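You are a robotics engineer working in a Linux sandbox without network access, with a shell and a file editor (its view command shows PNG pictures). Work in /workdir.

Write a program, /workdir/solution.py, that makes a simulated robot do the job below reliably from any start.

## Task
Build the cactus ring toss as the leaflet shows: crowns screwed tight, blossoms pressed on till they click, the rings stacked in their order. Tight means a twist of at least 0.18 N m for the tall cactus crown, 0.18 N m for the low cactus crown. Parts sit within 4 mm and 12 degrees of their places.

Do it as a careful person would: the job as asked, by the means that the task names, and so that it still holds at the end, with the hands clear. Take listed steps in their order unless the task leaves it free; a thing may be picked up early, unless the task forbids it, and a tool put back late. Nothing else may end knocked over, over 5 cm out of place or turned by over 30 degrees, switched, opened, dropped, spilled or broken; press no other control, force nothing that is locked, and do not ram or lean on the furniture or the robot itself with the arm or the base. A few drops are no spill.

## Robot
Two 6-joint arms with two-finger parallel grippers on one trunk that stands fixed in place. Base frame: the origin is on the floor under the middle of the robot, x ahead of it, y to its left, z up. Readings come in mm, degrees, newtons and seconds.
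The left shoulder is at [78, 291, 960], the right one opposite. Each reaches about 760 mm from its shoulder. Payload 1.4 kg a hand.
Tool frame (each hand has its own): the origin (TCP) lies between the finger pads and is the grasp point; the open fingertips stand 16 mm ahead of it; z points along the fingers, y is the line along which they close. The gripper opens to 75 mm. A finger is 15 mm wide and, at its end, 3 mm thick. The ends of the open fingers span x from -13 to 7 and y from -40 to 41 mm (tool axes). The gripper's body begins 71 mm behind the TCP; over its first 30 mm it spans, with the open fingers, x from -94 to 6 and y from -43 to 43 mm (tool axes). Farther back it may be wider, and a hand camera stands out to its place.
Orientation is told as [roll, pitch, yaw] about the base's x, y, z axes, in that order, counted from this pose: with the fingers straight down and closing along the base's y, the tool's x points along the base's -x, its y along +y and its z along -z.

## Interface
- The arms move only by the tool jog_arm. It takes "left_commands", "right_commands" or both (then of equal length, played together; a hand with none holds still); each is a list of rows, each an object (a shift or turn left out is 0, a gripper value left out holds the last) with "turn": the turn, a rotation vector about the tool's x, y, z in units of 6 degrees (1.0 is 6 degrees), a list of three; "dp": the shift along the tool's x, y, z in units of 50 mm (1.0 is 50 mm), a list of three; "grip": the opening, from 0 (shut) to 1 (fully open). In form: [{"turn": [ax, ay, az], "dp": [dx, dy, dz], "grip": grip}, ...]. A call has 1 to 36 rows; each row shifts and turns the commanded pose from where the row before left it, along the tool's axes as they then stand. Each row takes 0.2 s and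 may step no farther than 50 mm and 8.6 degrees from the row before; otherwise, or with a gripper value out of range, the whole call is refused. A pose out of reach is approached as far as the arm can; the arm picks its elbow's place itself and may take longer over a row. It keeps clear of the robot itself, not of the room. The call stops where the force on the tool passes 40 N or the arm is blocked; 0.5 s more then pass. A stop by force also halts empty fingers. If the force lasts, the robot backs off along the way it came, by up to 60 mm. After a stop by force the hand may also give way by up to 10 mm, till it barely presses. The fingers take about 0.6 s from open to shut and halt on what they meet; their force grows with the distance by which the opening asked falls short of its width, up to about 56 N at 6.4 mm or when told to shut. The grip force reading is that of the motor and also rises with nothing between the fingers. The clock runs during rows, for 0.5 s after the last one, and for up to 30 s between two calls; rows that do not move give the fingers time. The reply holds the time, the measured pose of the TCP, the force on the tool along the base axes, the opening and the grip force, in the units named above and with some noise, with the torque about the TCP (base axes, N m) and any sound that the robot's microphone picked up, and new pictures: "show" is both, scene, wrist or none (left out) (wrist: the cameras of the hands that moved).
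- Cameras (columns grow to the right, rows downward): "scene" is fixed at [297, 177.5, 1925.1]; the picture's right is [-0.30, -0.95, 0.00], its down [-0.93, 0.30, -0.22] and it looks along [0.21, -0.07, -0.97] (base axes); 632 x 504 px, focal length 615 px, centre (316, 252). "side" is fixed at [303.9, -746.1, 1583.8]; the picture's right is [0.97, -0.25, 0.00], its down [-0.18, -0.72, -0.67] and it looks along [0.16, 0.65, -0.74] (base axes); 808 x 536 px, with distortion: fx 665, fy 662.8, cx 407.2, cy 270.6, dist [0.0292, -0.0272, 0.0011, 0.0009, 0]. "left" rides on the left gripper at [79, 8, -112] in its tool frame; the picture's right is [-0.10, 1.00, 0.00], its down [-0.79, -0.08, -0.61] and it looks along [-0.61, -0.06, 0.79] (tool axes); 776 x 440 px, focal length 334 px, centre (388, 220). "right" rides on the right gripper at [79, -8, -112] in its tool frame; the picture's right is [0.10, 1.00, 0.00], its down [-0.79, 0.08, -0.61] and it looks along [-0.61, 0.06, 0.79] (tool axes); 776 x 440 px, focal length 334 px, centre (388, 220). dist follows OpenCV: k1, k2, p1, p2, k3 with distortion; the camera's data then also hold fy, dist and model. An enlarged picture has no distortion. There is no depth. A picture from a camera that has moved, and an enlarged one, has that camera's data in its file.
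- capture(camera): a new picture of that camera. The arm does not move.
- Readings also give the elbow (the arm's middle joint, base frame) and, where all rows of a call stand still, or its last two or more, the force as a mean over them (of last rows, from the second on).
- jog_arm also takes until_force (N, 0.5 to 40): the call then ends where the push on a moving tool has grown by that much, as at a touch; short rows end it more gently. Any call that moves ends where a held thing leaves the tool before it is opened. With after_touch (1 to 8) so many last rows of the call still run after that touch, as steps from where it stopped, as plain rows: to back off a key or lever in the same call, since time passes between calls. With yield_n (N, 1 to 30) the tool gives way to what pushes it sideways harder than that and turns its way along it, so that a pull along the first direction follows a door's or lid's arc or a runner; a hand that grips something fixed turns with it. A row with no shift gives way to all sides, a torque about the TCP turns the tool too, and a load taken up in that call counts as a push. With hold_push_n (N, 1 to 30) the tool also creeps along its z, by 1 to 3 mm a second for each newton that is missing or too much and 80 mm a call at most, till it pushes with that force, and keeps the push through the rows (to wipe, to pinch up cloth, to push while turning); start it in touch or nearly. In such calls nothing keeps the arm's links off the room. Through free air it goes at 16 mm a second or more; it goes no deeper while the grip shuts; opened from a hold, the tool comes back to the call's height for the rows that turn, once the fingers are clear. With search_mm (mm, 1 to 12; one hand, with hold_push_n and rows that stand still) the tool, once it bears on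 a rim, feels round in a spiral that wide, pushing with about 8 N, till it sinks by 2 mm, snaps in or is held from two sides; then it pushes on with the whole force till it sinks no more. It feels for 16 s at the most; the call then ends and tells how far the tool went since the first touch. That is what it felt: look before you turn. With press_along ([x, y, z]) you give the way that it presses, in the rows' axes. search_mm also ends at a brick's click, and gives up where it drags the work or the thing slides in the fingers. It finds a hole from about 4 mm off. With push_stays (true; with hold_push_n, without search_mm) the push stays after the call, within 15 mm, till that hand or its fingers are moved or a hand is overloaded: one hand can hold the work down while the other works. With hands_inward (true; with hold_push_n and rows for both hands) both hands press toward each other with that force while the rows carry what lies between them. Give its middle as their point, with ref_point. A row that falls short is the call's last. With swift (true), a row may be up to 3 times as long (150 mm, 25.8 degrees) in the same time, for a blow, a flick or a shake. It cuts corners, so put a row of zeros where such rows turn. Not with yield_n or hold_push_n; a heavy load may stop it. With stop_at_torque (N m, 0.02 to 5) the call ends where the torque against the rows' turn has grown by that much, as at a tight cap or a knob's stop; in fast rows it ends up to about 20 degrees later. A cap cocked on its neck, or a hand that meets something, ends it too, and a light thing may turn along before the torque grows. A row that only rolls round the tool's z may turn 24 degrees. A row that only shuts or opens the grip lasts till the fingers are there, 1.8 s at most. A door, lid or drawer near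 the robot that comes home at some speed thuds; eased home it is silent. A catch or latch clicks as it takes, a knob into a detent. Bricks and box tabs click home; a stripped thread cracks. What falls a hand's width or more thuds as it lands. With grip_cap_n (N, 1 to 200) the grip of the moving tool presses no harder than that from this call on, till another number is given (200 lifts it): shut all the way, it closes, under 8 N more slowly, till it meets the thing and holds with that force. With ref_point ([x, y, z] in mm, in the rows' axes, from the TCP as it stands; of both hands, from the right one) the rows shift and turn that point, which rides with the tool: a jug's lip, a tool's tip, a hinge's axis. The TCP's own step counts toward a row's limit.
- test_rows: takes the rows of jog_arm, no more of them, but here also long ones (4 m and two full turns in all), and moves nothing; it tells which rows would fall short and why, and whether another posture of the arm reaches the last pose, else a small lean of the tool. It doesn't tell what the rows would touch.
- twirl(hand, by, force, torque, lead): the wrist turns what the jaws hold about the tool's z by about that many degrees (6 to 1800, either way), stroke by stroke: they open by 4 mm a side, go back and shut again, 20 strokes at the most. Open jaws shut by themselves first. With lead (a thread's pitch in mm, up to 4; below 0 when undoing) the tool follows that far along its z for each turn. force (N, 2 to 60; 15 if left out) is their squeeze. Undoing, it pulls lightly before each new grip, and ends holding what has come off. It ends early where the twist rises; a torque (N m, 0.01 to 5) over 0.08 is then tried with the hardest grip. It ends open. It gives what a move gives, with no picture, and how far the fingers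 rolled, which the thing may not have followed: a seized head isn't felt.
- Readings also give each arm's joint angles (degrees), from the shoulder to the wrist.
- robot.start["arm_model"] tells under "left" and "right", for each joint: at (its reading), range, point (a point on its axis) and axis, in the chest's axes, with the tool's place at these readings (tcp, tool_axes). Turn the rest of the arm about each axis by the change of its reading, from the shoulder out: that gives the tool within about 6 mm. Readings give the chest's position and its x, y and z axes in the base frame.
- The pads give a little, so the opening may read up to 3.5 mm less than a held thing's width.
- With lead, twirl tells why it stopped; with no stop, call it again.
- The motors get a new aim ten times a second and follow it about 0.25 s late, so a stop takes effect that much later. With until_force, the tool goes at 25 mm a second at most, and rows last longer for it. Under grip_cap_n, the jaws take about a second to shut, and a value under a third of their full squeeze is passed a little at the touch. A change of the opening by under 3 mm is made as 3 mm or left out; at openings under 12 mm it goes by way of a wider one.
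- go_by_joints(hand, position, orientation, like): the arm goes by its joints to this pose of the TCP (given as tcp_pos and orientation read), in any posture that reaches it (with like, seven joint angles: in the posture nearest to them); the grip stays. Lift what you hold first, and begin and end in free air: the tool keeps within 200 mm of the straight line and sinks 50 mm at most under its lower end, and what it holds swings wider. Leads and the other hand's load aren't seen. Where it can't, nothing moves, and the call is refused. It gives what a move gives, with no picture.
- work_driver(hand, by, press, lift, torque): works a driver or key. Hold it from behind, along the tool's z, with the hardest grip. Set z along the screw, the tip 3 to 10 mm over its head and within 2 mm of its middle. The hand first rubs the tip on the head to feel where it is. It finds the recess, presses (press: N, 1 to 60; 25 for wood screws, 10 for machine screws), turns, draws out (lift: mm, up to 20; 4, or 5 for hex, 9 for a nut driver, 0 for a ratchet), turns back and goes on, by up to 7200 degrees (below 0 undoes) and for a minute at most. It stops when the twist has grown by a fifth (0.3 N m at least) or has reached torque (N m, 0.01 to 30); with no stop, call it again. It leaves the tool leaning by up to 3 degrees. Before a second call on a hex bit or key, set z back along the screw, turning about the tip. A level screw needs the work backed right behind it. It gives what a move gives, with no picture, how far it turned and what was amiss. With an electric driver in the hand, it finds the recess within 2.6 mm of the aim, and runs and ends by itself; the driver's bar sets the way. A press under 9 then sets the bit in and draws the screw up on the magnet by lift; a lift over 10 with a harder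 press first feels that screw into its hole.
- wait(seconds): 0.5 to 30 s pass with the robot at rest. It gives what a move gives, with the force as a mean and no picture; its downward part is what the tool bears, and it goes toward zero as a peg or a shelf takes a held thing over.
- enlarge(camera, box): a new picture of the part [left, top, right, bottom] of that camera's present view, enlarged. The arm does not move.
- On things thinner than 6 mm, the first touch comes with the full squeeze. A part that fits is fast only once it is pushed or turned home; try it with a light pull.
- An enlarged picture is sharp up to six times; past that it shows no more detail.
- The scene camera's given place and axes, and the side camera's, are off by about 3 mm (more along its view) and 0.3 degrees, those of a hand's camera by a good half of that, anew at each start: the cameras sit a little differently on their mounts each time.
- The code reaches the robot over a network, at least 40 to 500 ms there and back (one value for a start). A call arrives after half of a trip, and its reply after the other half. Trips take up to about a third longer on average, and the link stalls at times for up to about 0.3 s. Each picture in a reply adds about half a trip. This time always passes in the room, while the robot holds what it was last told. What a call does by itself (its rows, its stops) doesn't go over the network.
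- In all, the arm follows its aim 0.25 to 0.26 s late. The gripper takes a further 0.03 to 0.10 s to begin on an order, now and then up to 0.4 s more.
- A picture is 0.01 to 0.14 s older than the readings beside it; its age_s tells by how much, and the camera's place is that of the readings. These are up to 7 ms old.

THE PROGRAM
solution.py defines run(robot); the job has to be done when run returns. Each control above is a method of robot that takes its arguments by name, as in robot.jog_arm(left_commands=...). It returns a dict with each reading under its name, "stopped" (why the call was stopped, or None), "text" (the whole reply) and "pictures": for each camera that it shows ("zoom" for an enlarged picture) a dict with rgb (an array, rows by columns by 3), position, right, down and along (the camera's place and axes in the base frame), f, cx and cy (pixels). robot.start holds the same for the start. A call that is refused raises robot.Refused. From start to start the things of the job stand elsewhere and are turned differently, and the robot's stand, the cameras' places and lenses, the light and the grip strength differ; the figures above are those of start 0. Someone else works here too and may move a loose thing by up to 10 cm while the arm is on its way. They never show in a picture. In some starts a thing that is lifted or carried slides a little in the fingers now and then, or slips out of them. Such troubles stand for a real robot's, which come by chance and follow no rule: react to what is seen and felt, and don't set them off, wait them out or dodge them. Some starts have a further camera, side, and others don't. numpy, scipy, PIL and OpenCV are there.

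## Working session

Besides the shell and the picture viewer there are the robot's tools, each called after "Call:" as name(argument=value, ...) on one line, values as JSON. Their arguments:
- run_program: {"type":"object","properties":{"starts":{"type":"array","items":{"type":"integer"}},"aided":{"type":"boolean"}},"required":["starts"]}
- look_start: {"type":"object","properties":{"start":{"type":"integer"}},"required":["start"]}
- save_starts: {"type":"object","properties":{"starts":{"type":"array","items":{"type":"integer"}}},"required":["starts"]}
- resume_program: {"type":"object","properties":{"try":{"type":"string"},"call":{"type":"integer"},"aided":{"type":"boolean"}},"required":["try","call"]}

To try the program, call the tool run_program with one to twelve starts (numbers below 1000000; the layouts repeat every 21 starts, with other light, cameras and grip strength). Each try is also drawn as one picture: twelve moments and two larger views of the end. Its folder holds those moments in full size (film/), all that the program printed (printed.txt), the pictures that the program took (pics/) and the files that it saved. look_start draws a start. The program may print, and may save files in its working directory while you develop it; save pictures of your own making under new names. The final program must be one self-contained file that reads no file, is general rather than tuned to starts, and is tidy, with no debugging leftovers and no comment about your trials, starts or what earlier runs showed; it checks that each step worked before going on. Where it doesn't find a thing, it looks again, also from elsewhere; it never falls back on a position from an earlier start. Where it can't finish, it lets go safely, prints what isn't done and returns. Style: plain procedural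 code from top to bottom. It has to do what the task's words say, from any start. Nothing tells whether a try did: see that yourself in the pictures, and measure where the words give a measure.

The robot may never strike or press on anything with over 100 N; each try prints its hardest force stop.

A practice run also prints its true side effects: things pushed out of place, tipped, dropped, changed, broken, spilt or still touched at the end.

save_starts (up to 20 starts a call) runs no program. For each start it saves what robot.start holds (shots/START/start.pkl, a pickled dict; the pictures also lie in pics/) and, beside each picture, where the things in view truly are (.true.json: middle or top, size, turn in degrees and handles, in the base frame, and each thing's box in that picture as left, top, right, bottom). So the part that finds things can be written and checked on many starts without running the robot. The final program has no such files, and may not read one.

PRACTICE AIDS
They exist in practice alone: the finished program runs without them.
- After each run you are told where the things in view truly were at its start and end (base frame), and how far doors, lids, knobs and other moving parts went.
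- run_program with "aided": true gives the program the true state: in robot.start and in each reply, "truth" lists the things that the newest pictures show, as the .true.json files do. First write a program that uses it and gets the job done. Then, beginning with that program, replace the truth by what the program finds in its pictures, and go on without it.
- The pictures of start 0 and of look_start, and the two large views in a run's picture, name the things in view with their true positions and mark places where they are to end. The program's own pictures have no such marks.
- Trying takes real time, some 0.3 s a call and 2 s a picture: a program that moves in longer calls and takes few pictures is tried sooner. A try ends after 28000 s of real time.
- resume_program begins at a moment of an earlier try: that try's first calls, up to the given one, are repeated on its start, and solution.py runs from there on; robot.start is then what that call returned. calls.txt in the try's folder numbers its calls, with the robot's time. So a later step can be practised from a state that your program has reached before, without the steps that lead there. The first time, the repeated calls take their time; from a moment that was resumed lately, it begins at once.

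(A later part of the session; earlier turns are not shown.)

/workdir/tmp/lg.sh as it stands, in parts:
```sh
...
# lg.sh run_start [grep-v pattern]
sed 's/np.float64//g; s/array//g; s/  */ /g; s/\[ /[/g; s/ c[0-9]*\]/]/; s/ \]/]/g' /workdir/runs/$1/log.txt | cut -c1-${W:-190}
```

Call:
run_program(starts=[21,22,25,26,29,33,35,36])

```text
start 21: the program ran to its end; ended at 268 s after 115 calls; force stops 0; side effects: none; picture: runs/025_start21/film.png
truly, at the start (base frame, mm): game board middle [676.0, 37.0, 795.0], turned 90.0 degrees; long trunk piece middle [446.0, 244.0, 740.0], turned -173.0 degrees; cactus arm middle [799.0, 463.0, 734.0], turned -84.0 degrees; short trunk piece middle [491.0, 64.0, 731.0], turned 107.0 degrees; cactus arm middle [491.0, 256.0, 734.0], turned -90.0 degrees; long trunk piece middle [539.0, -124.0, 740.0], turned 43.0 degrees; cactus arm middle [793.0, 346.0, 734.0], turned -89.0 degrees; barrel cactus middle [462.0, 326.0, 752.0], turned -50.0 degrees; toss ring middle [560.0, -292.0, 725.0], turned 24.0 degrees; toss ring middle [455.0, -96.0, 725.0], turned -5.0 degrees; toss ring middle [654.0, -247.0, 725.0], turned -5.0 degrees; toss ring middle [713.0, -388.0, 725.0], turned -103.0 degrees; tall cactus crown middle [415.0, 74.0, 737.0], turned -10.0 degrees; cactus blossom middle [454.0, -364.0, 727.0], turned -98.0 degrees; low cactus crown middle [558.0, -7.0, 737.0], turned 43.0 degrees; cactus blossom middle [419.0, -233.0, 727.0], turned -99.0 degrees
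truly, at the end (base frame, mm): game board middle [676.0, 37.0, 795.0], turned 90.0 degrees; long trunk piece middle [423.0, 236.0, 740.0], turned -160.0 degrees; cactus arm middle [796.0, 459.0, 734.0], turned -80.0 degrees; short trunk piece middle [491.0, 64.0, 731.0], turned 107.0 degrees; cactus arm middle [433.0, 241.0, 734.0], turned -65.0 degrees; long trunk piece middle [539.0, -124.0, 740.0], turned 43.0 degrees; cactus arm middle [605.0, 432.0, 734.0], turned -49.0 degrees; barrel cactus middle [441.0, 324.0, 752.0], turned -46.0 degrees; toss ring middle [560.0, -292.0, 725.0], turned 24.0 degrees; toss ring middle [455.0, -96.0, 725.0], turned -5.0 degrees; toss ring middle [654.0, -247.0, 725.0], turned -5.0 degrees; toss ring middle [713.0, -388.0, 725.0], turned -103.0 degrees; tall cactus crown middle [415.0, 74.0, 737.0], turned -10.0 degrees; cactus blossom middle [454.0, -364.0, 727.0], turned -98.0 degrees; low cactus crown middle [558.0, -7.0, 737.0], turned 43.0 degrees; cactus blossom middle [419.0, -233.0, 727.0], turned -99.0 degrees
[115 t267 c71] END  rss ['194868', '167660']

start 22: the program ran to its end; ended at 261 s after 130 calls; force stops 0; side effects: none; picture: runs/025_start22/film.png
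truly, at the start (base frame, mm): game board middle [555.0, 30.0, 795.0], turned -90.0 degrees; long trunk piece middle [438.0, 193.0, 740.0], turned 58.0 degrees; cactus arm middle [702.0, 291.0, 734.0], turned -30.0 degrees; short trunk piece middle [330.0, -116.0, 731.0], turned 122.0 degrees; cactus arm middle [628.0, 395.0, 750.0], turned -67.0 degrees; long trunk piece middle [382.0, -17.0, 740.0], turned -86.0 degrees; cactus arm middle [540.0, 294.0, 746.0], turned -82.0 degrees; barrel cactus middle [294.0, 133.0, 752.0], turned -156.0 degrees; toss ring middle [425.0, -145.0, 725.0], turned -36.0 degrees; toss ring middle [443.0, -285.0, 725.0], turned 12.0 degrees; toss ring middle [592.0, -229.0, 725.0], turned 6.0 degrees; toss ring middle [696.0, -366.0, 725.0], turned 1.0 degrees; tall cactus crown middle [322.0, 249.0, 737.0], turned -63.0 degrees; cactus blossom middle [331.0, 15.0, 727.0], turned 121.0 degrees; low cactus crown middle [397.0, 56.0, 737.0], turned -15.0 degrees; cactus blossom middle [297.0, -33.0, 727.0], turned -16.0 degrees
truly, at the end (base frame, mm): game board middle [555.0, 30.0, 795.0], turned -90.0 degrees; long trunk piece middle [438.0, 193.0, 740.0], turned 58.0 degrees; cactus arm middle [555.0, 479.0, 734.0], turned -38.0 degrees; short trunk piece middle [330.0, -116.0, 731.0], turned 122.0 degrees; cactus arm middle [617.0, 390.0, 747.0], turned -57.0 degrees; long trunk piece middle [382.0, -17.0, 740.0], turned -86.0 degrees; cactus arm middle [540.0, 308.0, 746.0], turned -78.0 degrees; barrel cactus middle [294.0, 133.0, 752.0], turned -156.0 degrees; toss ring middle [425.0, -145.0, 725.0], turned -36.0 degrees; toss ring middle [443.0, -285.0, 725.0], turned 12.0 degrees; toss ring middle [592.0, -229.0,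 725.0], turned 6.0 degrees; toss ring middle [696.0, -366.0, 725.0], turned 1.0 degrees; tall cactus crown middle [322.0, 249.0, 737.0], turned -63.0 degrees; cactus blossom middle [331.0, 15.0, 727.0], turned 121.0 degrees; low cactus crown middle [397.0, 56.0, 737.0], turned -15.0 degrees; cactus blossom middle [297.0, -33.0, 727.0], turned -16.0 degrees
[130 t254 c94] END  rss ['202452', '176596']

start 25: the program ran to its end; ended at 293 s after 112 calls; force stops 0; side effects: none; picture: runs/025_start25/film.png
truly, at the start (base frame, mm): game board middle [685.0, 97.0, 795.0], turned -90.0 degrees; long trunk piece middle [410.0, 356.0, 740.0], turned 7.0 degrees; cactus arm middle [556.0, 371.0, 746.0], turned 157.0 degrees; short trunk piece middle [486.0, 151.0, 731.0], turned -103.0 degrees; cactus arm middle [787.0, 308.0, 734.0], turned 50.0 degrees; long trunk piece middle [500.0, 89.0, 740.0], turned 59.0 degrees; cactus arm middle [534.0, 191.0, 734.0], turned 159.0 degrees; barrel cactus middle [474.0, 18.0, 752.0], turned 77.0 degrees; toss ring middle [743.0, -220.0, 725.0], turned 161.0 degrees; toss ring middle [456.0, -90.0, 725.0], turned -105.0 degrees; toss ring middle [545.0, -300.0, 725.0], turned -18.0 degrees; toss ring middle [586.0, -186.0, 725.0], turned -24.0 degrees; tall cactus crown middle [404.0, 85.0, 737.0], turned -100.0 degrees; cactus blossom middle [417.0, 271.0, 727.0], turned -50.0 degrees; low cactus crown middle [556.0, -102.0, 737.0], turned -17.0 degrees; cactus blossom middle [586.0, -27.0, 727.0], turned 175.0 degrees
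truly, at the end (base frame, mm): game board middle [685.0, 97.0, 795.0], turned -90.0 degrees; long trunk piece middle [410.0, 356.0, 740.0], turned 7.0 degrees; cactus arm middle [534.0, 378.0, 746.0], turned 165.0 degrees; short trunk piece middle [486.0, 151.0, 731.0], turned -103.0 degrees; cactus arm middle [801.0, 272.0, 734.0], turned 82.0 degrees; long trunk piece middle [500.0, 89.0, 740.0], turned 59.0 degrees; cactus arm middle [534.0, 191.0, 734.0], turned 159.0 degrees; barrel cactus middle [474.0, 18.0, 752.0], turned 77.0 degrees; toss ring middle [636.0, -244.0, 725.0], turned 162.0 degrees; toss ring middle [456.0, -90.0, 725.0], turned -105.0 degrees; toss ring middle [545.0, -300.0, 725.0], turned -18.0 degrees; toss ring middle [586.0, -186.0, 725.0], turned -24.0 degrees; tall cactus crown middle [404.0, 85.0, 737.0], turned -100.0 degrees; cactus blossom middle [417.0, 271.0, 727.0], turned -50.0 degrees; low cactus crown middle [556.0, -102.0, 737.0], turned -17.0 degrees; cactus blossom middle [586.0, -27.0, 727.0], turned 175.0 degrees
[112 t292 c61] END  rss ['192980', '166296']

start 26: the program ran to its end; ended at 299 s after 120 calls; force stops 0; side effects: none; picture: runs/025_start26/film.png
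truly, at the start (base frame, mm): game board middle [605.0, -70.0, 795.0], turned -90.0 degrees; long trunk piece middle [455.0, 34.0, 740.0], turned -171.0 degrees; cactus arm middle [765.0, 126.0, 734.0], turned -113.0 degrees; short trunk piece middle [441.0, -21.0, 731.0], turned -174.0 degrees; cactus arm middle [536.0, 230.0, 760.0], turned 4.0 degrees; long trunk piece middle [659.0, -504.0, 740.0], turned 82.0 degrees; cactus arm middle [517.0, 335.0, 734.0], turned 164.0 degrees; barrel cactus middle [428.0, 181.0, 752.0], turned 86.0 degrees; toss ring middle [607.0, -423.0, 725.0], turned -45.0 degrees; toss ring middle [463.0, -344.0, 725.0], turned -11.0 degrees; toss ring middle [621.0, -296.0, 725.0], turned -81.0 degrees; toss ring middle [357.0, -317.0, 725.0], turned 173.0 degrees; tall cactus crown middle [460.0, -107.0, 737.0], turned 149.0 degrees; cactus blossom middle [359.0, -107.0, 727.0], turned 65.0 degrees; low cactus crown middle [458.0, -481.0, 737.0], turned 169.0 degrees; cactus blossom middle [456.0, -203.0, 727.0], turned 85.0 degrees
truly, at the end (base frame, mm): game board middle [605.0, -70.0, 795.0], turned -90.0 degrees; long trunk piece middle [455.0, 34.0, 740.0], turned -171.0 degrees; cactus arm middle [702.0, 129.0, 734.0], turned -127.0 degrees; short trunk piece middle [441.0, -21.0, 731.0], turned -174.0 degrees; cactus arm middle [527.0, 232.0, 760.0], turned 4.0 degrees; long trunk piece middle [659.0, -504.0, 740.0], turned 82.0 degrees; cactus arm middle [517.0, 335.0, 734.0], turned 164.0 degrees; barrel cactus middle [428.0, 181.0, 752.0], turned 86.0 degrees; toss ring middle [607.0, -423.0, 725.0], turned -45.0 degrees; toss ring middle [463.0, -344.0, 725.0], turned -11.0 degrees; toss ring middle [621.0,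 -296.0, 725.0], turned -81.0 degrees; toss ring middle [357.0, -317.0, 725.0], turned 173.0 degrees; tall cactus crown middle [460.0, -107.0, 737.0], turned 149.0 degrees; cactus blossom middle [359.0, -107.0, 727.0], turned 65.0 degrees; low cactus crown middle [458.0, -481.0, 737.0], turned 169.0 degrees; cactus blossom middle [456.0, -203.0, 727.0], turned 85.0 degrees
[120 t298 c85] END  rss ['194872', '169268']

start 29: the program ran to its end; ended at 153 s after 61 calls; force stops 0; side effects: none; picture: runs/025_start29/film.png
truly, at the start (base frame, mm): game board middle [678.0, -100.0, 795.0], turned -91.0 degrees; long trunk piece middle [668.0, 293.0, 740.0], turned 65.0 degrees; cactus arm middle [447.0, 21.0, 734.0], turned -80.0 degrees; short trunk piece middle [407.0, -124.0, 731.0], turned 178.0 degrees; cactus arm middle [690.0, 148.0, 746.0], turned -85.0 degrees; long trunk piece middle [403.0, -14.0, 740.0], turned 172.0 degrees; cactus arm middle [436.0, 233.0, 750.0], turned 141.0 degrees; barrel cactus middle [471.0, 112.0, 752.0], turned -156.0 degrees; toss ring middle [512.0, -458.0, 725.0], turned 2.0 degrees; toss ring middle [550.0, -263.0, 725.0], turned 93.0 degrees; toss ring middle [668.0, -405.0, 725.0], turned 103.0 degrees; toss ring middle [737.0, -512.0, 725.0], turned 51.0 degrees; tall cactus crown middle [536.0, -169.0, 737.0], turned 14.0 degrees; cactus blossom middle [470.0, -174.0, 727.0], turned 170.0 degrees; low cactus crown middle [403.0, 89.0, 737.0], turned 153.0 degrees; cactus blossom middle [509.0, -96.0, 727.0], turned -49.0 degrees
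truly, at the end (base frame, mm): game board middle [678.0, -100.0, 795.0], turned -91.0 degrees; long trunk piece middle [668.0, 293.0, 740.0], turned 65.0 degrees; cactus arm middle [447.0, 21.0, 734.0], turned -80.0 degrees; short trunk piece middle [407.0, -124.0, 731.0], turned 178.0 degrees; cactus arm middle [690.0, 148.0, 746.0], turned -85.0 degrees; long trunk piece middle [403.0, -14.0, 740.0], turned 172.0 degrees; cactus arm middle [436.0, 233.0, 750.0], turned 141.0 degrees; barrel cactus middle [471.0, 112.0, 752.0], turned -156.0 degrees; toss ring middle [512.0, -458.0, 725.0], turned 2.0 degrees; toss ring middle [550.0, -263.0, 725.0], turned 93.0 degrees; toss ring middle [668.0, -405.0, 725.0], turned 103.0 degrees; toss ring middle [642.0, -478.0, 725.0], turned 43.0 degrees; tall cactus crown middle [536.0, -169.0, 737.0], turned 14.0 degrees; cactus blossom middle [470.0, -174.0, 727.0], turned 170.0 degrees; low cactus crown middle [403.0, 89.0, 737.0], turned 153.0 degrees; cactus blossom middle [509.0, -96.0, 727.0], turned -49.0 degrees
[61 t152 c50] END  rss ['191404', '164112']

start 33: the program ran to its end; ended at 183 s after 81 calls; force stops 0; side effects: none; picture: runs/025_start33/film.png
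truly, at the start (base frame, mm): game board middle [513.0, 50.0, 795.0], turned -86.0 degrees; long trunk piece middle [264.0, 85.0, 740.0], turned 81.0 degrees; cactus arm middle [482.0, 489.0, 734.0], turned -28.0 degrees; short trunk piece middle [355.0, 251.0, 731.0], turned -35.0 degrees; cactus arm middle [566.0, 358.0, 763.0], turned -91.0 degrees; long trunk piece middle [273.0, -345.0, 740.0], turned 120.0 degrees; cactus arm middle [724.0, 362.0, 734.0], turned -130.0 degrees; barrel cactus middle [339.0, 131.0, 752.0], turned 76.0 degrees; toss ring middle [424.0, -439.0, 725.0], turned -37.0 degrees; toss ring middle [262.0, -97.0, 725.0], turned 70.0 degrees; toss ring middle [299.0, -200.0, 725.0], turned -30.0 degrees; toss ring middle [591.0, -316.0, 725.0], turned 143.0 degrees; tall cactus crown middle [279.0, 245.0, 737.0], turned 13.0 degrees; cactus blossom middle [335.0, 14.0, 727.0], turned 170.0 degrees; low cactus crown middle [332.0, -87.0, 737.0], turned 178.0 degrees; cactus blossom middle [401.0, 100.0, 727.0], turned 164.0 degrees
truly, at the end (base frame, mm): game board middle [513.0, 50.0, 795.0], turned -86.0 degrees; long trunk piece middle [264.0, 85.0, 740.0], turned 81.0 degrees; cactus arm middle [482.0, 489.0, 734.0], turned -28.0 degrees; short trunk piece middle [355.0, 251.0, 731.0], turned -35.0 degrees; cactus arm middle [566.0, 358.0, 763.0], turned -91.0 degrees; long trunk piece middle [273.0, -345.0, 740.0], turned 120.0 degrees; cactus arm middle [581.0, 491.0, 734.0], turned -136.0 degrees; barrel cactus middle [339.0, 131.0, 752.0], turned 76.0 degrees; toss ring middle [424.0, -439.0, 725.0], turned -37.0 degrees; toss ring middle [262.0, -97.0, 725.0], turned 70.0 degrees; toss ring middle [299.0, -200.0, 725.0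], turned -30.0 degrees; toss ring middle [591.0, -316.0, 725.0], turned 143.0 degrees; tall cactus crown middle [279.0, 245.0, 737.0], turned 13.0 degrees; cactus blossom middle [335.0, 14.0, 727.0], turned 170.0 degrees; low cactus crown middle [332.0, -87.0, 737.0], turned 178.0 degrees; cactus blossom middle [401.0, 100.0, 727.0], turned 164.0 degrees
[81 t180 c55] END  rss ['193400', '166624']

start 35: the program ran to its end; ended at 158 s after 65 calls; force stops 0; side effects: none; picture: runs/025_start35/film.png
truly, at the start (base frame, mm): game board middle [489.0, -131.0, 795.0], turned -87.0 degrees; long trunk piece middle [302.0, -41.0, 740.0], turned 67.0 degrees; cactus arm middle [210.0, 134.0, 734.0], turned 70.0 degrees; short trunk piece middle [271.0, -123.0, 731.0], turned 108.0 degrees; cactus arm middle [384.0, 116.0, 739.0], turned 77.0 degrees; long trunk piece middle [354.0, -144.0, 740.0], turned 10.0 degrees; cactus arm middle [286.0, 224.0, 734.0], turned -83.0 degrees; barrel cactus middle [681.0, 108.0, 752.0], turned -159.0 degrees; toss ring middle [415.0, -498.0, 725.0], turned 41.0 degrees; toss ring middle [338.0, -269.0, 725.0], turned -84.0 degrees; toss ring middle [502.0, -397.0, 725.0], turned -14.0 degrees; toss ring middle [335.0, -401.0, 725.0], turned -142.0 degrees; tall cactus crown middle [253.0, 40.0, 737.0], turned -9.0 degrees; cactus blossom middle [579.0, -405.0, 727.0], turned 6.0 degrees; low cactus crown middle [364.0, 30.0, 737.0], turned -140.0 degrees; cactus blossom middle [412.0, -386.0, 727.0], turned -175.0 degrees
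truly, at the end (base frame, mm): game board middle [489.0, -131.0, 795.0], turned -87.0 degrees; long trunk piece middle [302.0, -41.0, 740.0], turned 67.0 degrees; cactus arm middle [87.0, 171.0, 60.0], turned -76.0 degrees; short trunk piece middle [271.0, -123.0, 731.0], turned 108.0 degrees; cactus arm middle [384.0, 116.0, 739.0], turned 77.0 degrees; long trunk piece middle [354.0, -144.0, 740.0], turned 10.0 degrees; cactus arm middle [286.0, 224.0, 734.0], turned -83.0 degrees; barrel cactus middle [681.0, 108.0, 752.0], turned -159.0 degrees; toss ring middle [415.0, -498.0, 725.0], turned 41.0 degrees; toss ring middle [338.0, -269.0, 725.0], turned -84.0 degrees; toss ring middle [502.0, -397.0, 725.0], turned -14.0 degrees; toss ring middle [335.0, -401.0, 725.0], turned -142.0 degrees; tall cactus crown middle [253.0, 40.0, 737.0], turned -9.0 degrees; cactus blossom middle [579.0, -405.0, 727.0], turned 6.0 degrees; low cactus crown middle [364.0, 30.0, 737.0], turned -140.0 degrees; cactus blossom middle [412.0, -386.0, 727.0], turned -175.0 degrees
[65 t156 c44] END  rss ['191332', '164664']

start 36: the program ran to its end; ended at 163 s after 62 calls; force stops 0; side effects: none; picture: runs/025_start36/film.png
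truly, at the start (base frame, mm): game board middle [555.0, 30.0, 795.0], turned -90.0 degrees; long trunk piece middle [386.0, 46.0, 740.0], turned -73.0 degrees; cactus arm middle [259.0, 307.0, 734.0], turned -59.0 degrees; short trunk piece middle [326.0, 134.0, 731.0], turned 24.0 degrees; cactus arm middle [407.0, 258.0, 748.0], turned 178.0 degrees; long trunk piece middle [744.0, -301.0, 740.0], turned -153.0 degrees; cactus arm middle [409.0, 199.0, 745.0], turned 19.0 degrees; barrel cactus middle [363.0, 322.0, 752.0], turned -7.0 degrees; toss ring middle [569.0, -217.0, 725.0], turned -93.0 degrees; toss ring middle [349.0, -44.0, 725.0], turned -86.0 degrees; toss ring middle [432.0, -381.0, 725.0], turned 54.0 degrees; toss ring middle [580.0, -378.0, 725.0], turned -28.0 degrees; tall cactus crown middle [431.0, -80.0, 737.0], turned 36.0 degrees; cactus blossom middle [362.0, -150.0, 727.0], turned 28.0 degrees; low cactus crown middle [446.0, -230.0, 737.0], turned -90.0 degrees; cactus blossom middle [352.0, -238.0, 727.0], turned -32.0 degrees
truly, at the end (base frame, mm): game board middle [555.0, 30.0, 795.0], turned -90.0 degrees; long trunk piece middle [386.0, 46.0, 740.0], turned -73.0 degrees; cactus arm middle [259.0, 307.0, 734.0], turned -59.0 degrees; short trunk piece middle [326.0, 134.0, 731.0], turned 24.0 degrees; cactus arm middle [407.0, 258.0, 748.0], turned 178.0 degrees; long trunk piece middle [709.0, -307.0, 737.0], turned -80.0 degrees; cactus arm middle [409.0, 199.0, 745.0], turned 19.0 degrees; barrel cactus middle [363.0, 322.0, 752.0], turned -7.0 degrees; toss ring middle [569.0, -217.0, 725.0], turned -93.0 degrees; toss ring middle [349.0, -44.0, 725.0], turned -86.0 degrees; toss ring middle [432.0, -381.0, 725.0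], turned 54.0 degrees; toss ring middle [580.0, -378.0, 725.0], turned -28.0 degrees; tall cactus crown middle [431.0, -80.0, 737.0], turned 36.0 degrees; cactus blossom middle [362.0, -150.0, 727.0], turned 28.0 degrees; low cactus crown middle [446.0, -230.0, 737.0], turned -90.0 degrees; cactus blossom middle [352.0, -238.0, 727.0], turned -32.0 degrees
[62 t161 c51] END  rss ['192808', '165792']
```

```bash
cd /workdir; for s in 21 25 26 35 36; do echo == $s; grep -v -e 'fit eyes' -e BEARINGS -e ' survey' runs/025_start$s/log.txt | sed 's/array//g; s/np.float64//g' | cut -c1-190; done
```

```text
== 21
[49 t92 c39] stuck [('cactus arm', ([797.5, 344.6, 732.7])), ('cactus arm', ([802.9, 461.4, 732.7]))]
[51 t92 c40]  drag left cactus arm [797.5 344.6 732.7] y4 t65 s27 at [ 21.5 -22.4   4.3] by [-52.5  90.9   0. ]
[63 t142 c41]    looked for [745.  435.5 732.5] [(([491.8, 253.9, 732.3]), '0.95'), (([802.9, 461.4, 732.7]), '0.98'), (([739.3, 428.8, 732.7]), '0.98')]
[65 t148 c43] stuck [('cactus arm', ([739.3, 428.8, 732.7])), ('cactus arm', ([802.9, 461.4, 732.7]))]
[66 t148 c45]  drag left cactus arm [739.3 428.8 732.7] y11 t60 s0 at [ 33.9 -22.4   6.9] by [-105.    0.    0.]
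[79 t177 c47]    looked for [634.5 428.7 732.4] [(([491.8, 253.9, 732.3]), '0.95'), (([802.9, 461.4, 732.7]), '0.98'), (([632.8, 425.1, 732.6]), '0.98')]
[81 t183 c49] stuck [('cactus arm', ([802.9, 461.4, 732.7]))]
[82 t183 c51]  drag left cactus arm [802.9 461.4 732.7] y27 t65 s-52 at [ 20.8 -21.1   3.1] by [-101.4   27.2    0. ]
[92 t211 c53]    looked for [701.6 488.5 732.5] [(([491.8, 253.9, 732.3]), '0.95'), (([632.8, 425.1, 732.6]), '0.98'), (([805.4, 456.5, 744.3]), '0.94')]
[97 t217 c62] stuck [('cactus arm', ([805.4, 456.5, 744.3]))]
[98 t217 c63]  drag left cactus arm [805.4 456.5 744.3] y-3 t65 s65 at [ 43.1 -18.   22.1] by [ -27.2 -101.4    0. ]
[111 t261 c66]    looked for [775.9 364.3 733.1] [(([607.9, 431.2, 732.8]), '0.98'), (([461. , 243.2, 732.6]), '0.79'), (([800.3, 458.5, 732.7]), '0.99')]
[115 t267 c71] END  rss ['194868', '167660']
== 25
[47 t98 c39] stuck [('red ring', ([ 750. , -228.9,  724.1])), ('cactus arm', ([791.9, 301.9, 733. ]))]
[49 t98 c40]  drag right red ring [ 750.  -228.9  724.1] y7 t55 s-24 at [-29.8  -7.   25.1] by [-101.4  -27.2    0. ]
[62 t152 c42]    looked for [ 648.6 -256.1  724. ] [(([ 642.1, -253.4,  724.2]), '0.98')]
[64 t158 c43] stuck [('cactus arm', ([791.9, 301.9, 733. ]))]
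[65 t158 c44]  drag left cactus arm [791.9 301.9 733. ] y1 t65 s52 at [21.  19.8  8.7] by [-101.4   27.2    0. ]
[77 t192 c47]    looked for [690.2 328.9 732.9] [(([537.2, 182.9, 732.7]), '0.97'), (([559.7, 364.3, 744.9]), '0.97'), (([810.4, 276.7, 732.9]), '0.95')]
[80 t199 c51] stuck [('cactus arm', ([810.4, 276.7, 732.9]))]
[81 t199 c52]  drag left cactus arm [810.4 276.7 732.9] y-16 t60 s60 at [30.7 19.6  3.2] by [-90.9  52.5   0. ]
[94 t240 c56]    looked for [712.5 329.7 732.1] [(([537.2, 182.9, 732.7]), '0.97'), (([537.1, 371. , 744.9]), '0.98'), (([809.2, 268. , 732.6]), '0.93')]
[96 t247 c58] stuck [('cactus arm', ([809.2, 268. , 732.6]))]
[97 t247 c59]  drag left cactus arm [809.2 268.  732.6] y-17 t60 s60 at [30.7 19.5  3.1] by [-90.9  52.5   0. ]
[110 t285 c61]    looked for [716.8 319.9 732.4] [(([537.2, 182.9, 732.7]), '0.97'), (([537.1, 371. , 744.9]), '0.98'), (([808.4, 266.7, 732.6]), '0.94')]
[112 t292 c61] END  rss ['192980', '166296']
== 26
[50 t96 c49] stuck [('cactus arm', ([769. , 124.4, 740. ]))]
[51 t96 c50]  drag left cactus arm [769.  124.4 740. ] y-13 t60 s-49 at [ 30.7 -20.5   7.4] by [-75.   0.   0.]
[62 t153 c51]    looked for [694.3 125.7 739.3] [(([518.8, 333.9, 739.5]), '0.96'), (([538.2, 228.8, 765.9]), '0.97'), (([780.2, 114.5, 739.4]), '0.98')]
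[64 t160 c52] stuck [('cactus arm', ([780.2, 114.5, 739.4]))]
[65 t160 c53]  drag left cactus arm [780.2 114.5 739.4] y-44 t65 s52 at [ 42.4 -20.2  13.7] by [-75.   0.   0.]
[83 t205 c65]    looked for [703.3 114.7 739.2] [(([518.8, 333.9, 739.5]), '0.96'), (([538.2, 228.8, 765.9]), '0.97'), (([710.9, 105. , 739.3]), '0.82')]
[86 t216 c68] stuck [('cactus arm', ([710.9, 105. , 739.3]))]
[87 t216 c70]  drag left cactus arm [710.9 105.  739.3] y-16 t55 s0 at [ 38.4 -23.1  11.7] by [-21.2  21.2   0. ]
[103 t256 c80]    looked for [684.5 126.9 739.7] [(([518.8, 333.9, 739.5]), '0.96'), (([530.2, 228.3, 764.1]), '0.97'), (([678.3, 134. , 739.7]), '0.78')]
[105 t266 c82] stuck [('cactus arm', ([678.3, 134. , 739.7]))]
[106 t266 c83]  drag left cactus arm [678.3 134.  739.7] y-14 t45 s-0 at [ 41.8 -24.2   4.6] by [29.  -7.8  0. ]
[118 t290 c85]    looked for [705.3 127.8 740. ] [(([518.8, 333.9, 739.5]), '0.96'), (([530.2, 228.3, 764.1]), '0.97'), (([708.8, 126. , 739.6]), '0.96')]
[120 t298 c85] END  rss ['194872', '169268']
== 35
[47 t90 c40] stuck [('cactus arm', ([221.3, 130.4, 731.2]))]
[48 t90 c41]  drag left cactus arm [221.3 130.4 731.2] y162 t15 s-7 at [ 32.8 -24.5  15.7] by [101.4 -27.2   0. ]
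[55 t128 c41]   SAYS ['heard: thud, thud']
[62 t149 c43]    looked for [322.8 103.3 731.2] [(([396. , 113.7, 736.7]), '0.94'), (([297.4, 220.3, 731.5]), '0.93')]
[64 t156 c44] stuck []
[65 t156 c44] END  rss ['191332', '164664']
== 36
[47 t98 c48] stuck [('long trunk', ([ 753.1, -307. ,  742.6]))]
[48 t98 c48]  drag right long trunk [ 753.1 -307.   742.6] y0 t65 s27 at [-12.1  -0.   52.8] by [-105.    0.    0.]
[59 t155 c50]    looked for [ 648.1 -307.   742.5] [(([392.2,  40.8, 741.4]), '0.95'), (([ 719.9, -313.2,  738.9]), '0.98')]
[61 t161 c51] stuck []
[62 t161 c51] END  rss ['192808', '165792']
```

View /workdir/runs/025_start35/film.png

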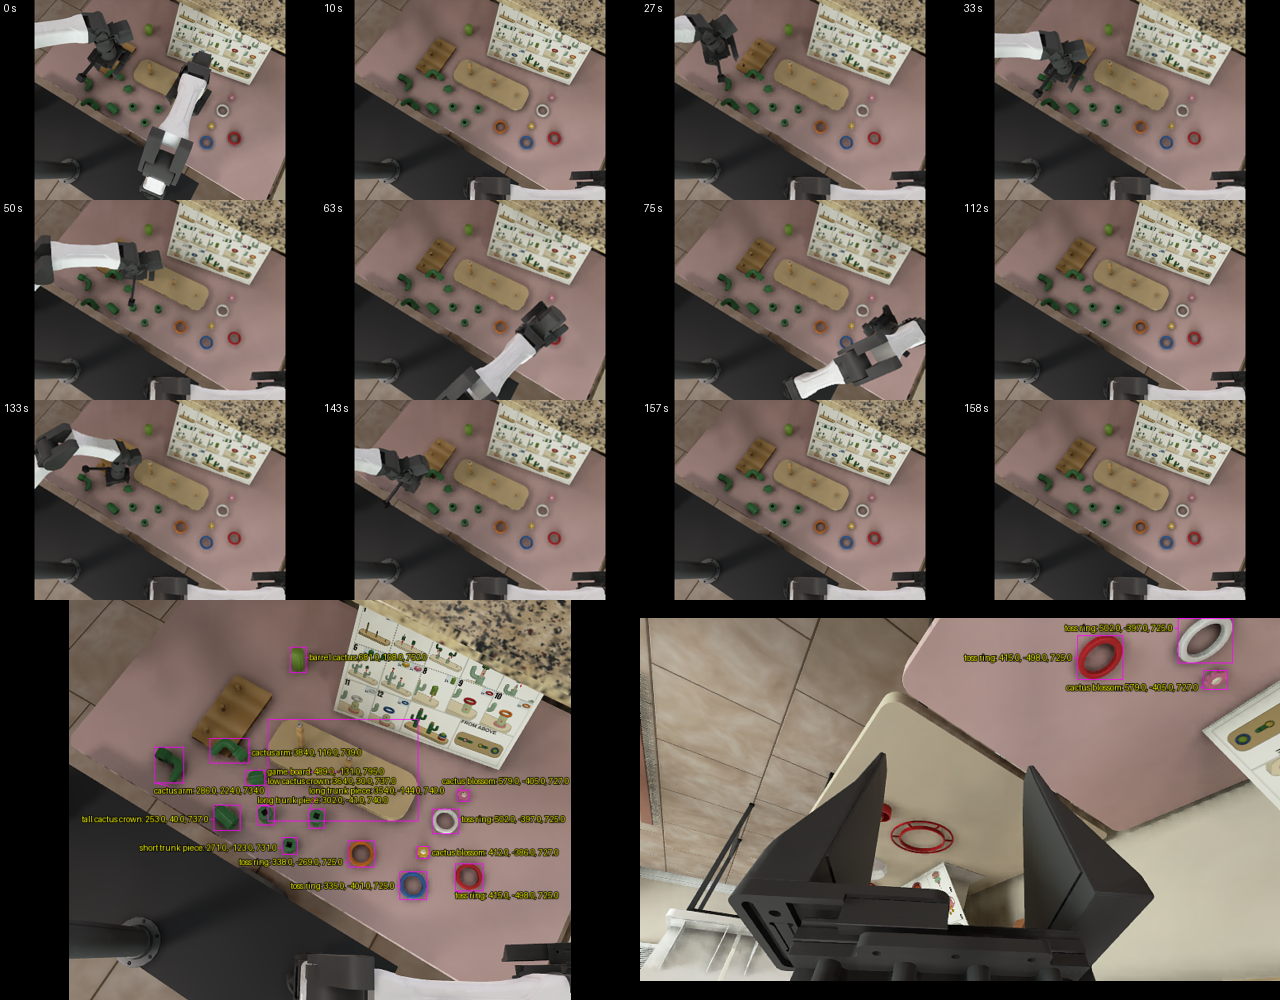

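```bash
cd /workdir && cat tmp/calls.py; python tmp/calls.py 025_start35 48 57 left | cut -c1-220; ls runs/025_start35/o; cat tmp/ov.py | head -30
```

```text
import sys; sys.path[:0]=['src']; from replay import *
import re
d=sys.argv[1]; L=load(d)
for n in range(int(sys.argv[2]),int(sys.argv[3])+1):
    name,kw,r=L[n]; k={a:(len(b) if 'commands' in a else b) for a,b in kw.items()}
    if name in('capture','enlarge'): print(n,name,kw.get('camera')); continue
    h=sys.argv[4]
    print(n,name,k if name=='jog_arm' else '',r.get('t'),r.get(h+'_tcp_pos'),r.get(h+'_orientation'),'F',r.get(h+'_ft_force'),r.get(h+'_joint angles'),r.get(h+'_opening'),[l for l in r.get('text',str(r)).split('\n') if not re.match(r'(t:|left_|right_|chest|left joints|right joints|taken|enlarged|stops so)', l)])
48 enlarge scene
49 jog_arm {'left_commands': 1} 116.1 [215.4, 551.4, 1029.4] [0.0, -9.4, 55.1] F [-0.1, -0.7, -1.0] [-58.2, 7.1, 0.0, 84.9, 78.6, 89.5, -3.1] 0.0 []
50 jog_arm {'left_commands': 26} 122.1 [232.7, 138.4, 820.6] [-9.1, 13.0, -50.6] F [-2.1, 2.6, 2.1] [40.3, 26.5, 0.0, 114.8, 53.1, 83.4, -10.1] 0.0 []
51 capture left
52 jog_arm {'left_commands': 6} 124.8 [226.5, 140.5, 774.1] [-9.4, 12.6, -51.1] F [0.2, -0.1, 2.1] [40.6, 32.3, 0.0, 119.2, 42.6, 83.0, -10.3] 0.0 []
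53 jog_arm {'left_commands': 6} 126.7 [225.7, 142.2, 760.3] [-9.5, 12.9, -51.0] F [-0.2, -1.0, 1.2] [40.5, 34.7, 0.0, 119.8, 39.9, 83.0, -10.3] 0.0 []
54 jog_arm {'left_commands': 4} 128.2 [226.1, 142.2, 759.1] [-9.5, 13.1, -50.9] F [-3.8, 2.6, 8.0] [40.4, 35.1, 0.0, 119.5, 40.0, 83.1, -10.3] 0.0 []
55 jog_arm {'left_commands': 22} 133.4 [329.8, 114.0, 751.6] [-9.4, 12.3, -51.0] F [-3.8, 2.7, 1.4] [34.0, 51.3, 0.0, 89.1, 54.0, 84.5, -16.6] 0.0 ['heard: thud, thud']
56 jog_arm {'left_commands': 8} 135.7 [328.1, 115.1, 800.0] [-9.6, 12.8, -51.0] F [-1.1, 0.1, -1.8] [34.0, 45.6, 0.0, 87.3, 62.0, 84.5, -16.6] 0.0 []
57 jog_arm {'left_commands': 15} 139.5 [235.6, 187.2, 902.7] [0.3, -26.0, -51.2] F [1.4, -0.8, 0.9] [29.6, -26.9, 0.0, 143.6, 38.8, 80.9, -19.6] 0.0 []
0051.pkl
# overlays: ov.py run_start [mm=150] n1 n2 ...
import sys,pickle,glob; sys.path[:0]=['src']; from replay import *
exec(code()); exec(open('src/draw.py').read()); H=open('src/hooks.py').read(); exec(H[:H.index('def tyt')])
ims=[]; mm=150; size=300; raw=lab=False; world.tints={}
for a in sys.argv[1:]:
    if a.startswith('mm='): mm=int(a[3:])
    elif a.startswith('px='): size=int(a[3:])
    elif a=='raw': raw=True
    elif a=='lab': lab=True
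    elif 'start' in a: d=a
    else:
        vs,ts,c=pickle.load(open('runs/%s/o/%04d.pkl'%(d,int(a)),'rb'))
        ts=[new_thing(KINDS[n],T,FIXED) for n,T,s in ts]
        for cam,j,f,ce,T in vs:
            im=crop(Record(rgb=cv2.imdecode(j,1),f=f,centre=ce,eye=Record(T=T)),c,[] if raw else ts,size,mm); im=im[::-1,::-1].copy() if cam!='scene' else im; cv2.putText(im,a+' '+cam,(2,size-4),0,.45,(255,255,255),1); ims.append(im)
            if lab:
                tf=glob.glob('runs/%s/w_map.pkl'%d)[0]; load_world(tf,None); L=PAL[colour_labels(cv2.imdecode(j,1),cam)][...,::-1].copy(); ims.append(crop(Record(rgb=L,f=f,centre=ce,eye=Record(T=T)),c,[],size,mm)[::-1,::-1])
sheet(ims,min(len(ims),1200//size))
```

```bash
cd /workdir && python tmp/ov.py mm=130 px=300 025_start35 51 025_start25 $(ls runs/025_start25/o | sed 's/.pkl//' | sed -n 2,3p) 025_start26 $(ls runs/025_start26/o | sed 's/.pkl//' | sed -n 1p)
```

```text
(no output)
```

View /workdir/tmp/a.png

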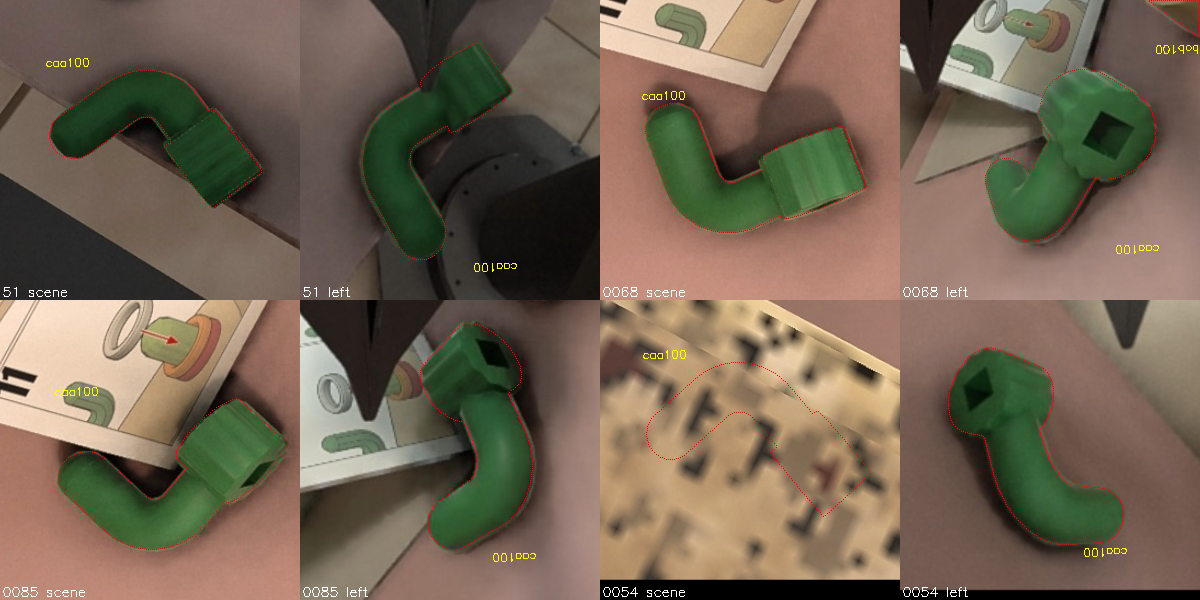

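```bash
cd /workdir && python tmp/calls.py 025_start21 97 113 left | cut -c1-200
```

```text
97 enlarge scene
98 enlarge scene
99 jog_arm {'left_commands': 1} 229.8 [215.8, 549.9, 1031.4] [0.0, -10.2, 54.8] F [2.7, 1.2, 2.1] [-58.0, 6.2, 0.0, 85.4, 78.2, 89.4, -3.1] 0.0 []
100 jog_arm {'left_commands': 36} 237.8 [765.8, 433.2, 868.1] [66.1, 1.3, -93.9] F [-2.8, -0.6, 2.3] [-10.1, 66.2, 0.0, 61.4, -13.0, 77.8, -97.0] 0.0 []
101 jog_arm {'left_commands': 3} 239.2 [763.8, 436.4, 817.6] [66.1, 1.4, -93.4] F [-9.3, -2.7, 3.1] [-10.3, 72.5, 0.0, 61.0, -19.0, 78.0, -96.9] 0.0 []
102 capture left
103 jog_arm {'left_commands': 7} 243.1 [789.4, 441.5, 776.2] [67.0, 2.1, -93.7] F [-8.9, -2.1, 3.0] [-10.3, 88.0, 0.0, 39.2, -13.6, 78.0, -97.5] 0.0 []
104 jog_arm {'left_commands': 5} 244.8 [790.1, 441.0, 762.2] [67.1, 2.2, -93.7] F [-7.9, -1.7, 3.8] [-10.3, 91.4, 0.0, 35.5, -13.4, 78.0, -97.6] 0.0 []
105 jog_arm {'left_commands': 1} 245.8 [790.2, 439.2, 760.8] [66.9, 2.2, -93.7] F [-14.3, -3.4, 6.3] [-10.1, 91.6, 0.0, 35.3, -13.3, 78.2, -97.5] 0.0 []
106 jog_arm {'left_commands': 1} 246.7 [789.1, 442.4, 758.0] [66.6, 2.2, -93.4] F [-3.9, -0.3, 2.0] [-10.4, 91.9, 0.0, 35.0, -13.0, 78.2, -97.6] 0.0 []
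107 jog_arm {'left_commands': 3} 247.9 [788.2, 442.6, 755.0] [66.4, 2.1, -93.5] F [5.4, 0.5, 0.5] [-10.4, 92.2, 0.0, 34.9, -13.0, 78.1, -97.6] 0.0 []
108 jog_arm {'left_commands': 21} 252.9 [753.8, 347.8, 736.0] [64.4, 1.9, -92.2] F [5.9, 1.8, -2.1] [-0.8, 81.5, 0.0, 61.8, -27.7, 88.1, -93.0] 0.0 []
109 jog_arm {'left_commands': 8} 255.2 [761.1, 344.1, 797.4] [66.4, 1.9, -93.2] F [10.0, 0.3, -4.9] [-0.7, 73.0, 0.0, 65.9, -25.4, 87.2, -93.3] 0.0 []
110 jog_arm {'left_commands': 24} 260.7 [636.5, 349.8, 879.5] [1.1, -35.2, 3.6] F [1.0, -0.2, -2.4] [-4.7, 50.9, 0.0, 58.6, 35.3, 90.4, -0.9] 0.0 []
111 capture left
112 jog_arm {'left_commands': 23} 267.1 [216.2, 551.3, 1031.4] [0.1, -10.2, 54.7] F [2.1, 2.5, 1.9] [-58.0, 6.6, 0.0, 85.0, 78.3, 89.5, -3.2] 0.0 []
113 capture scene
```

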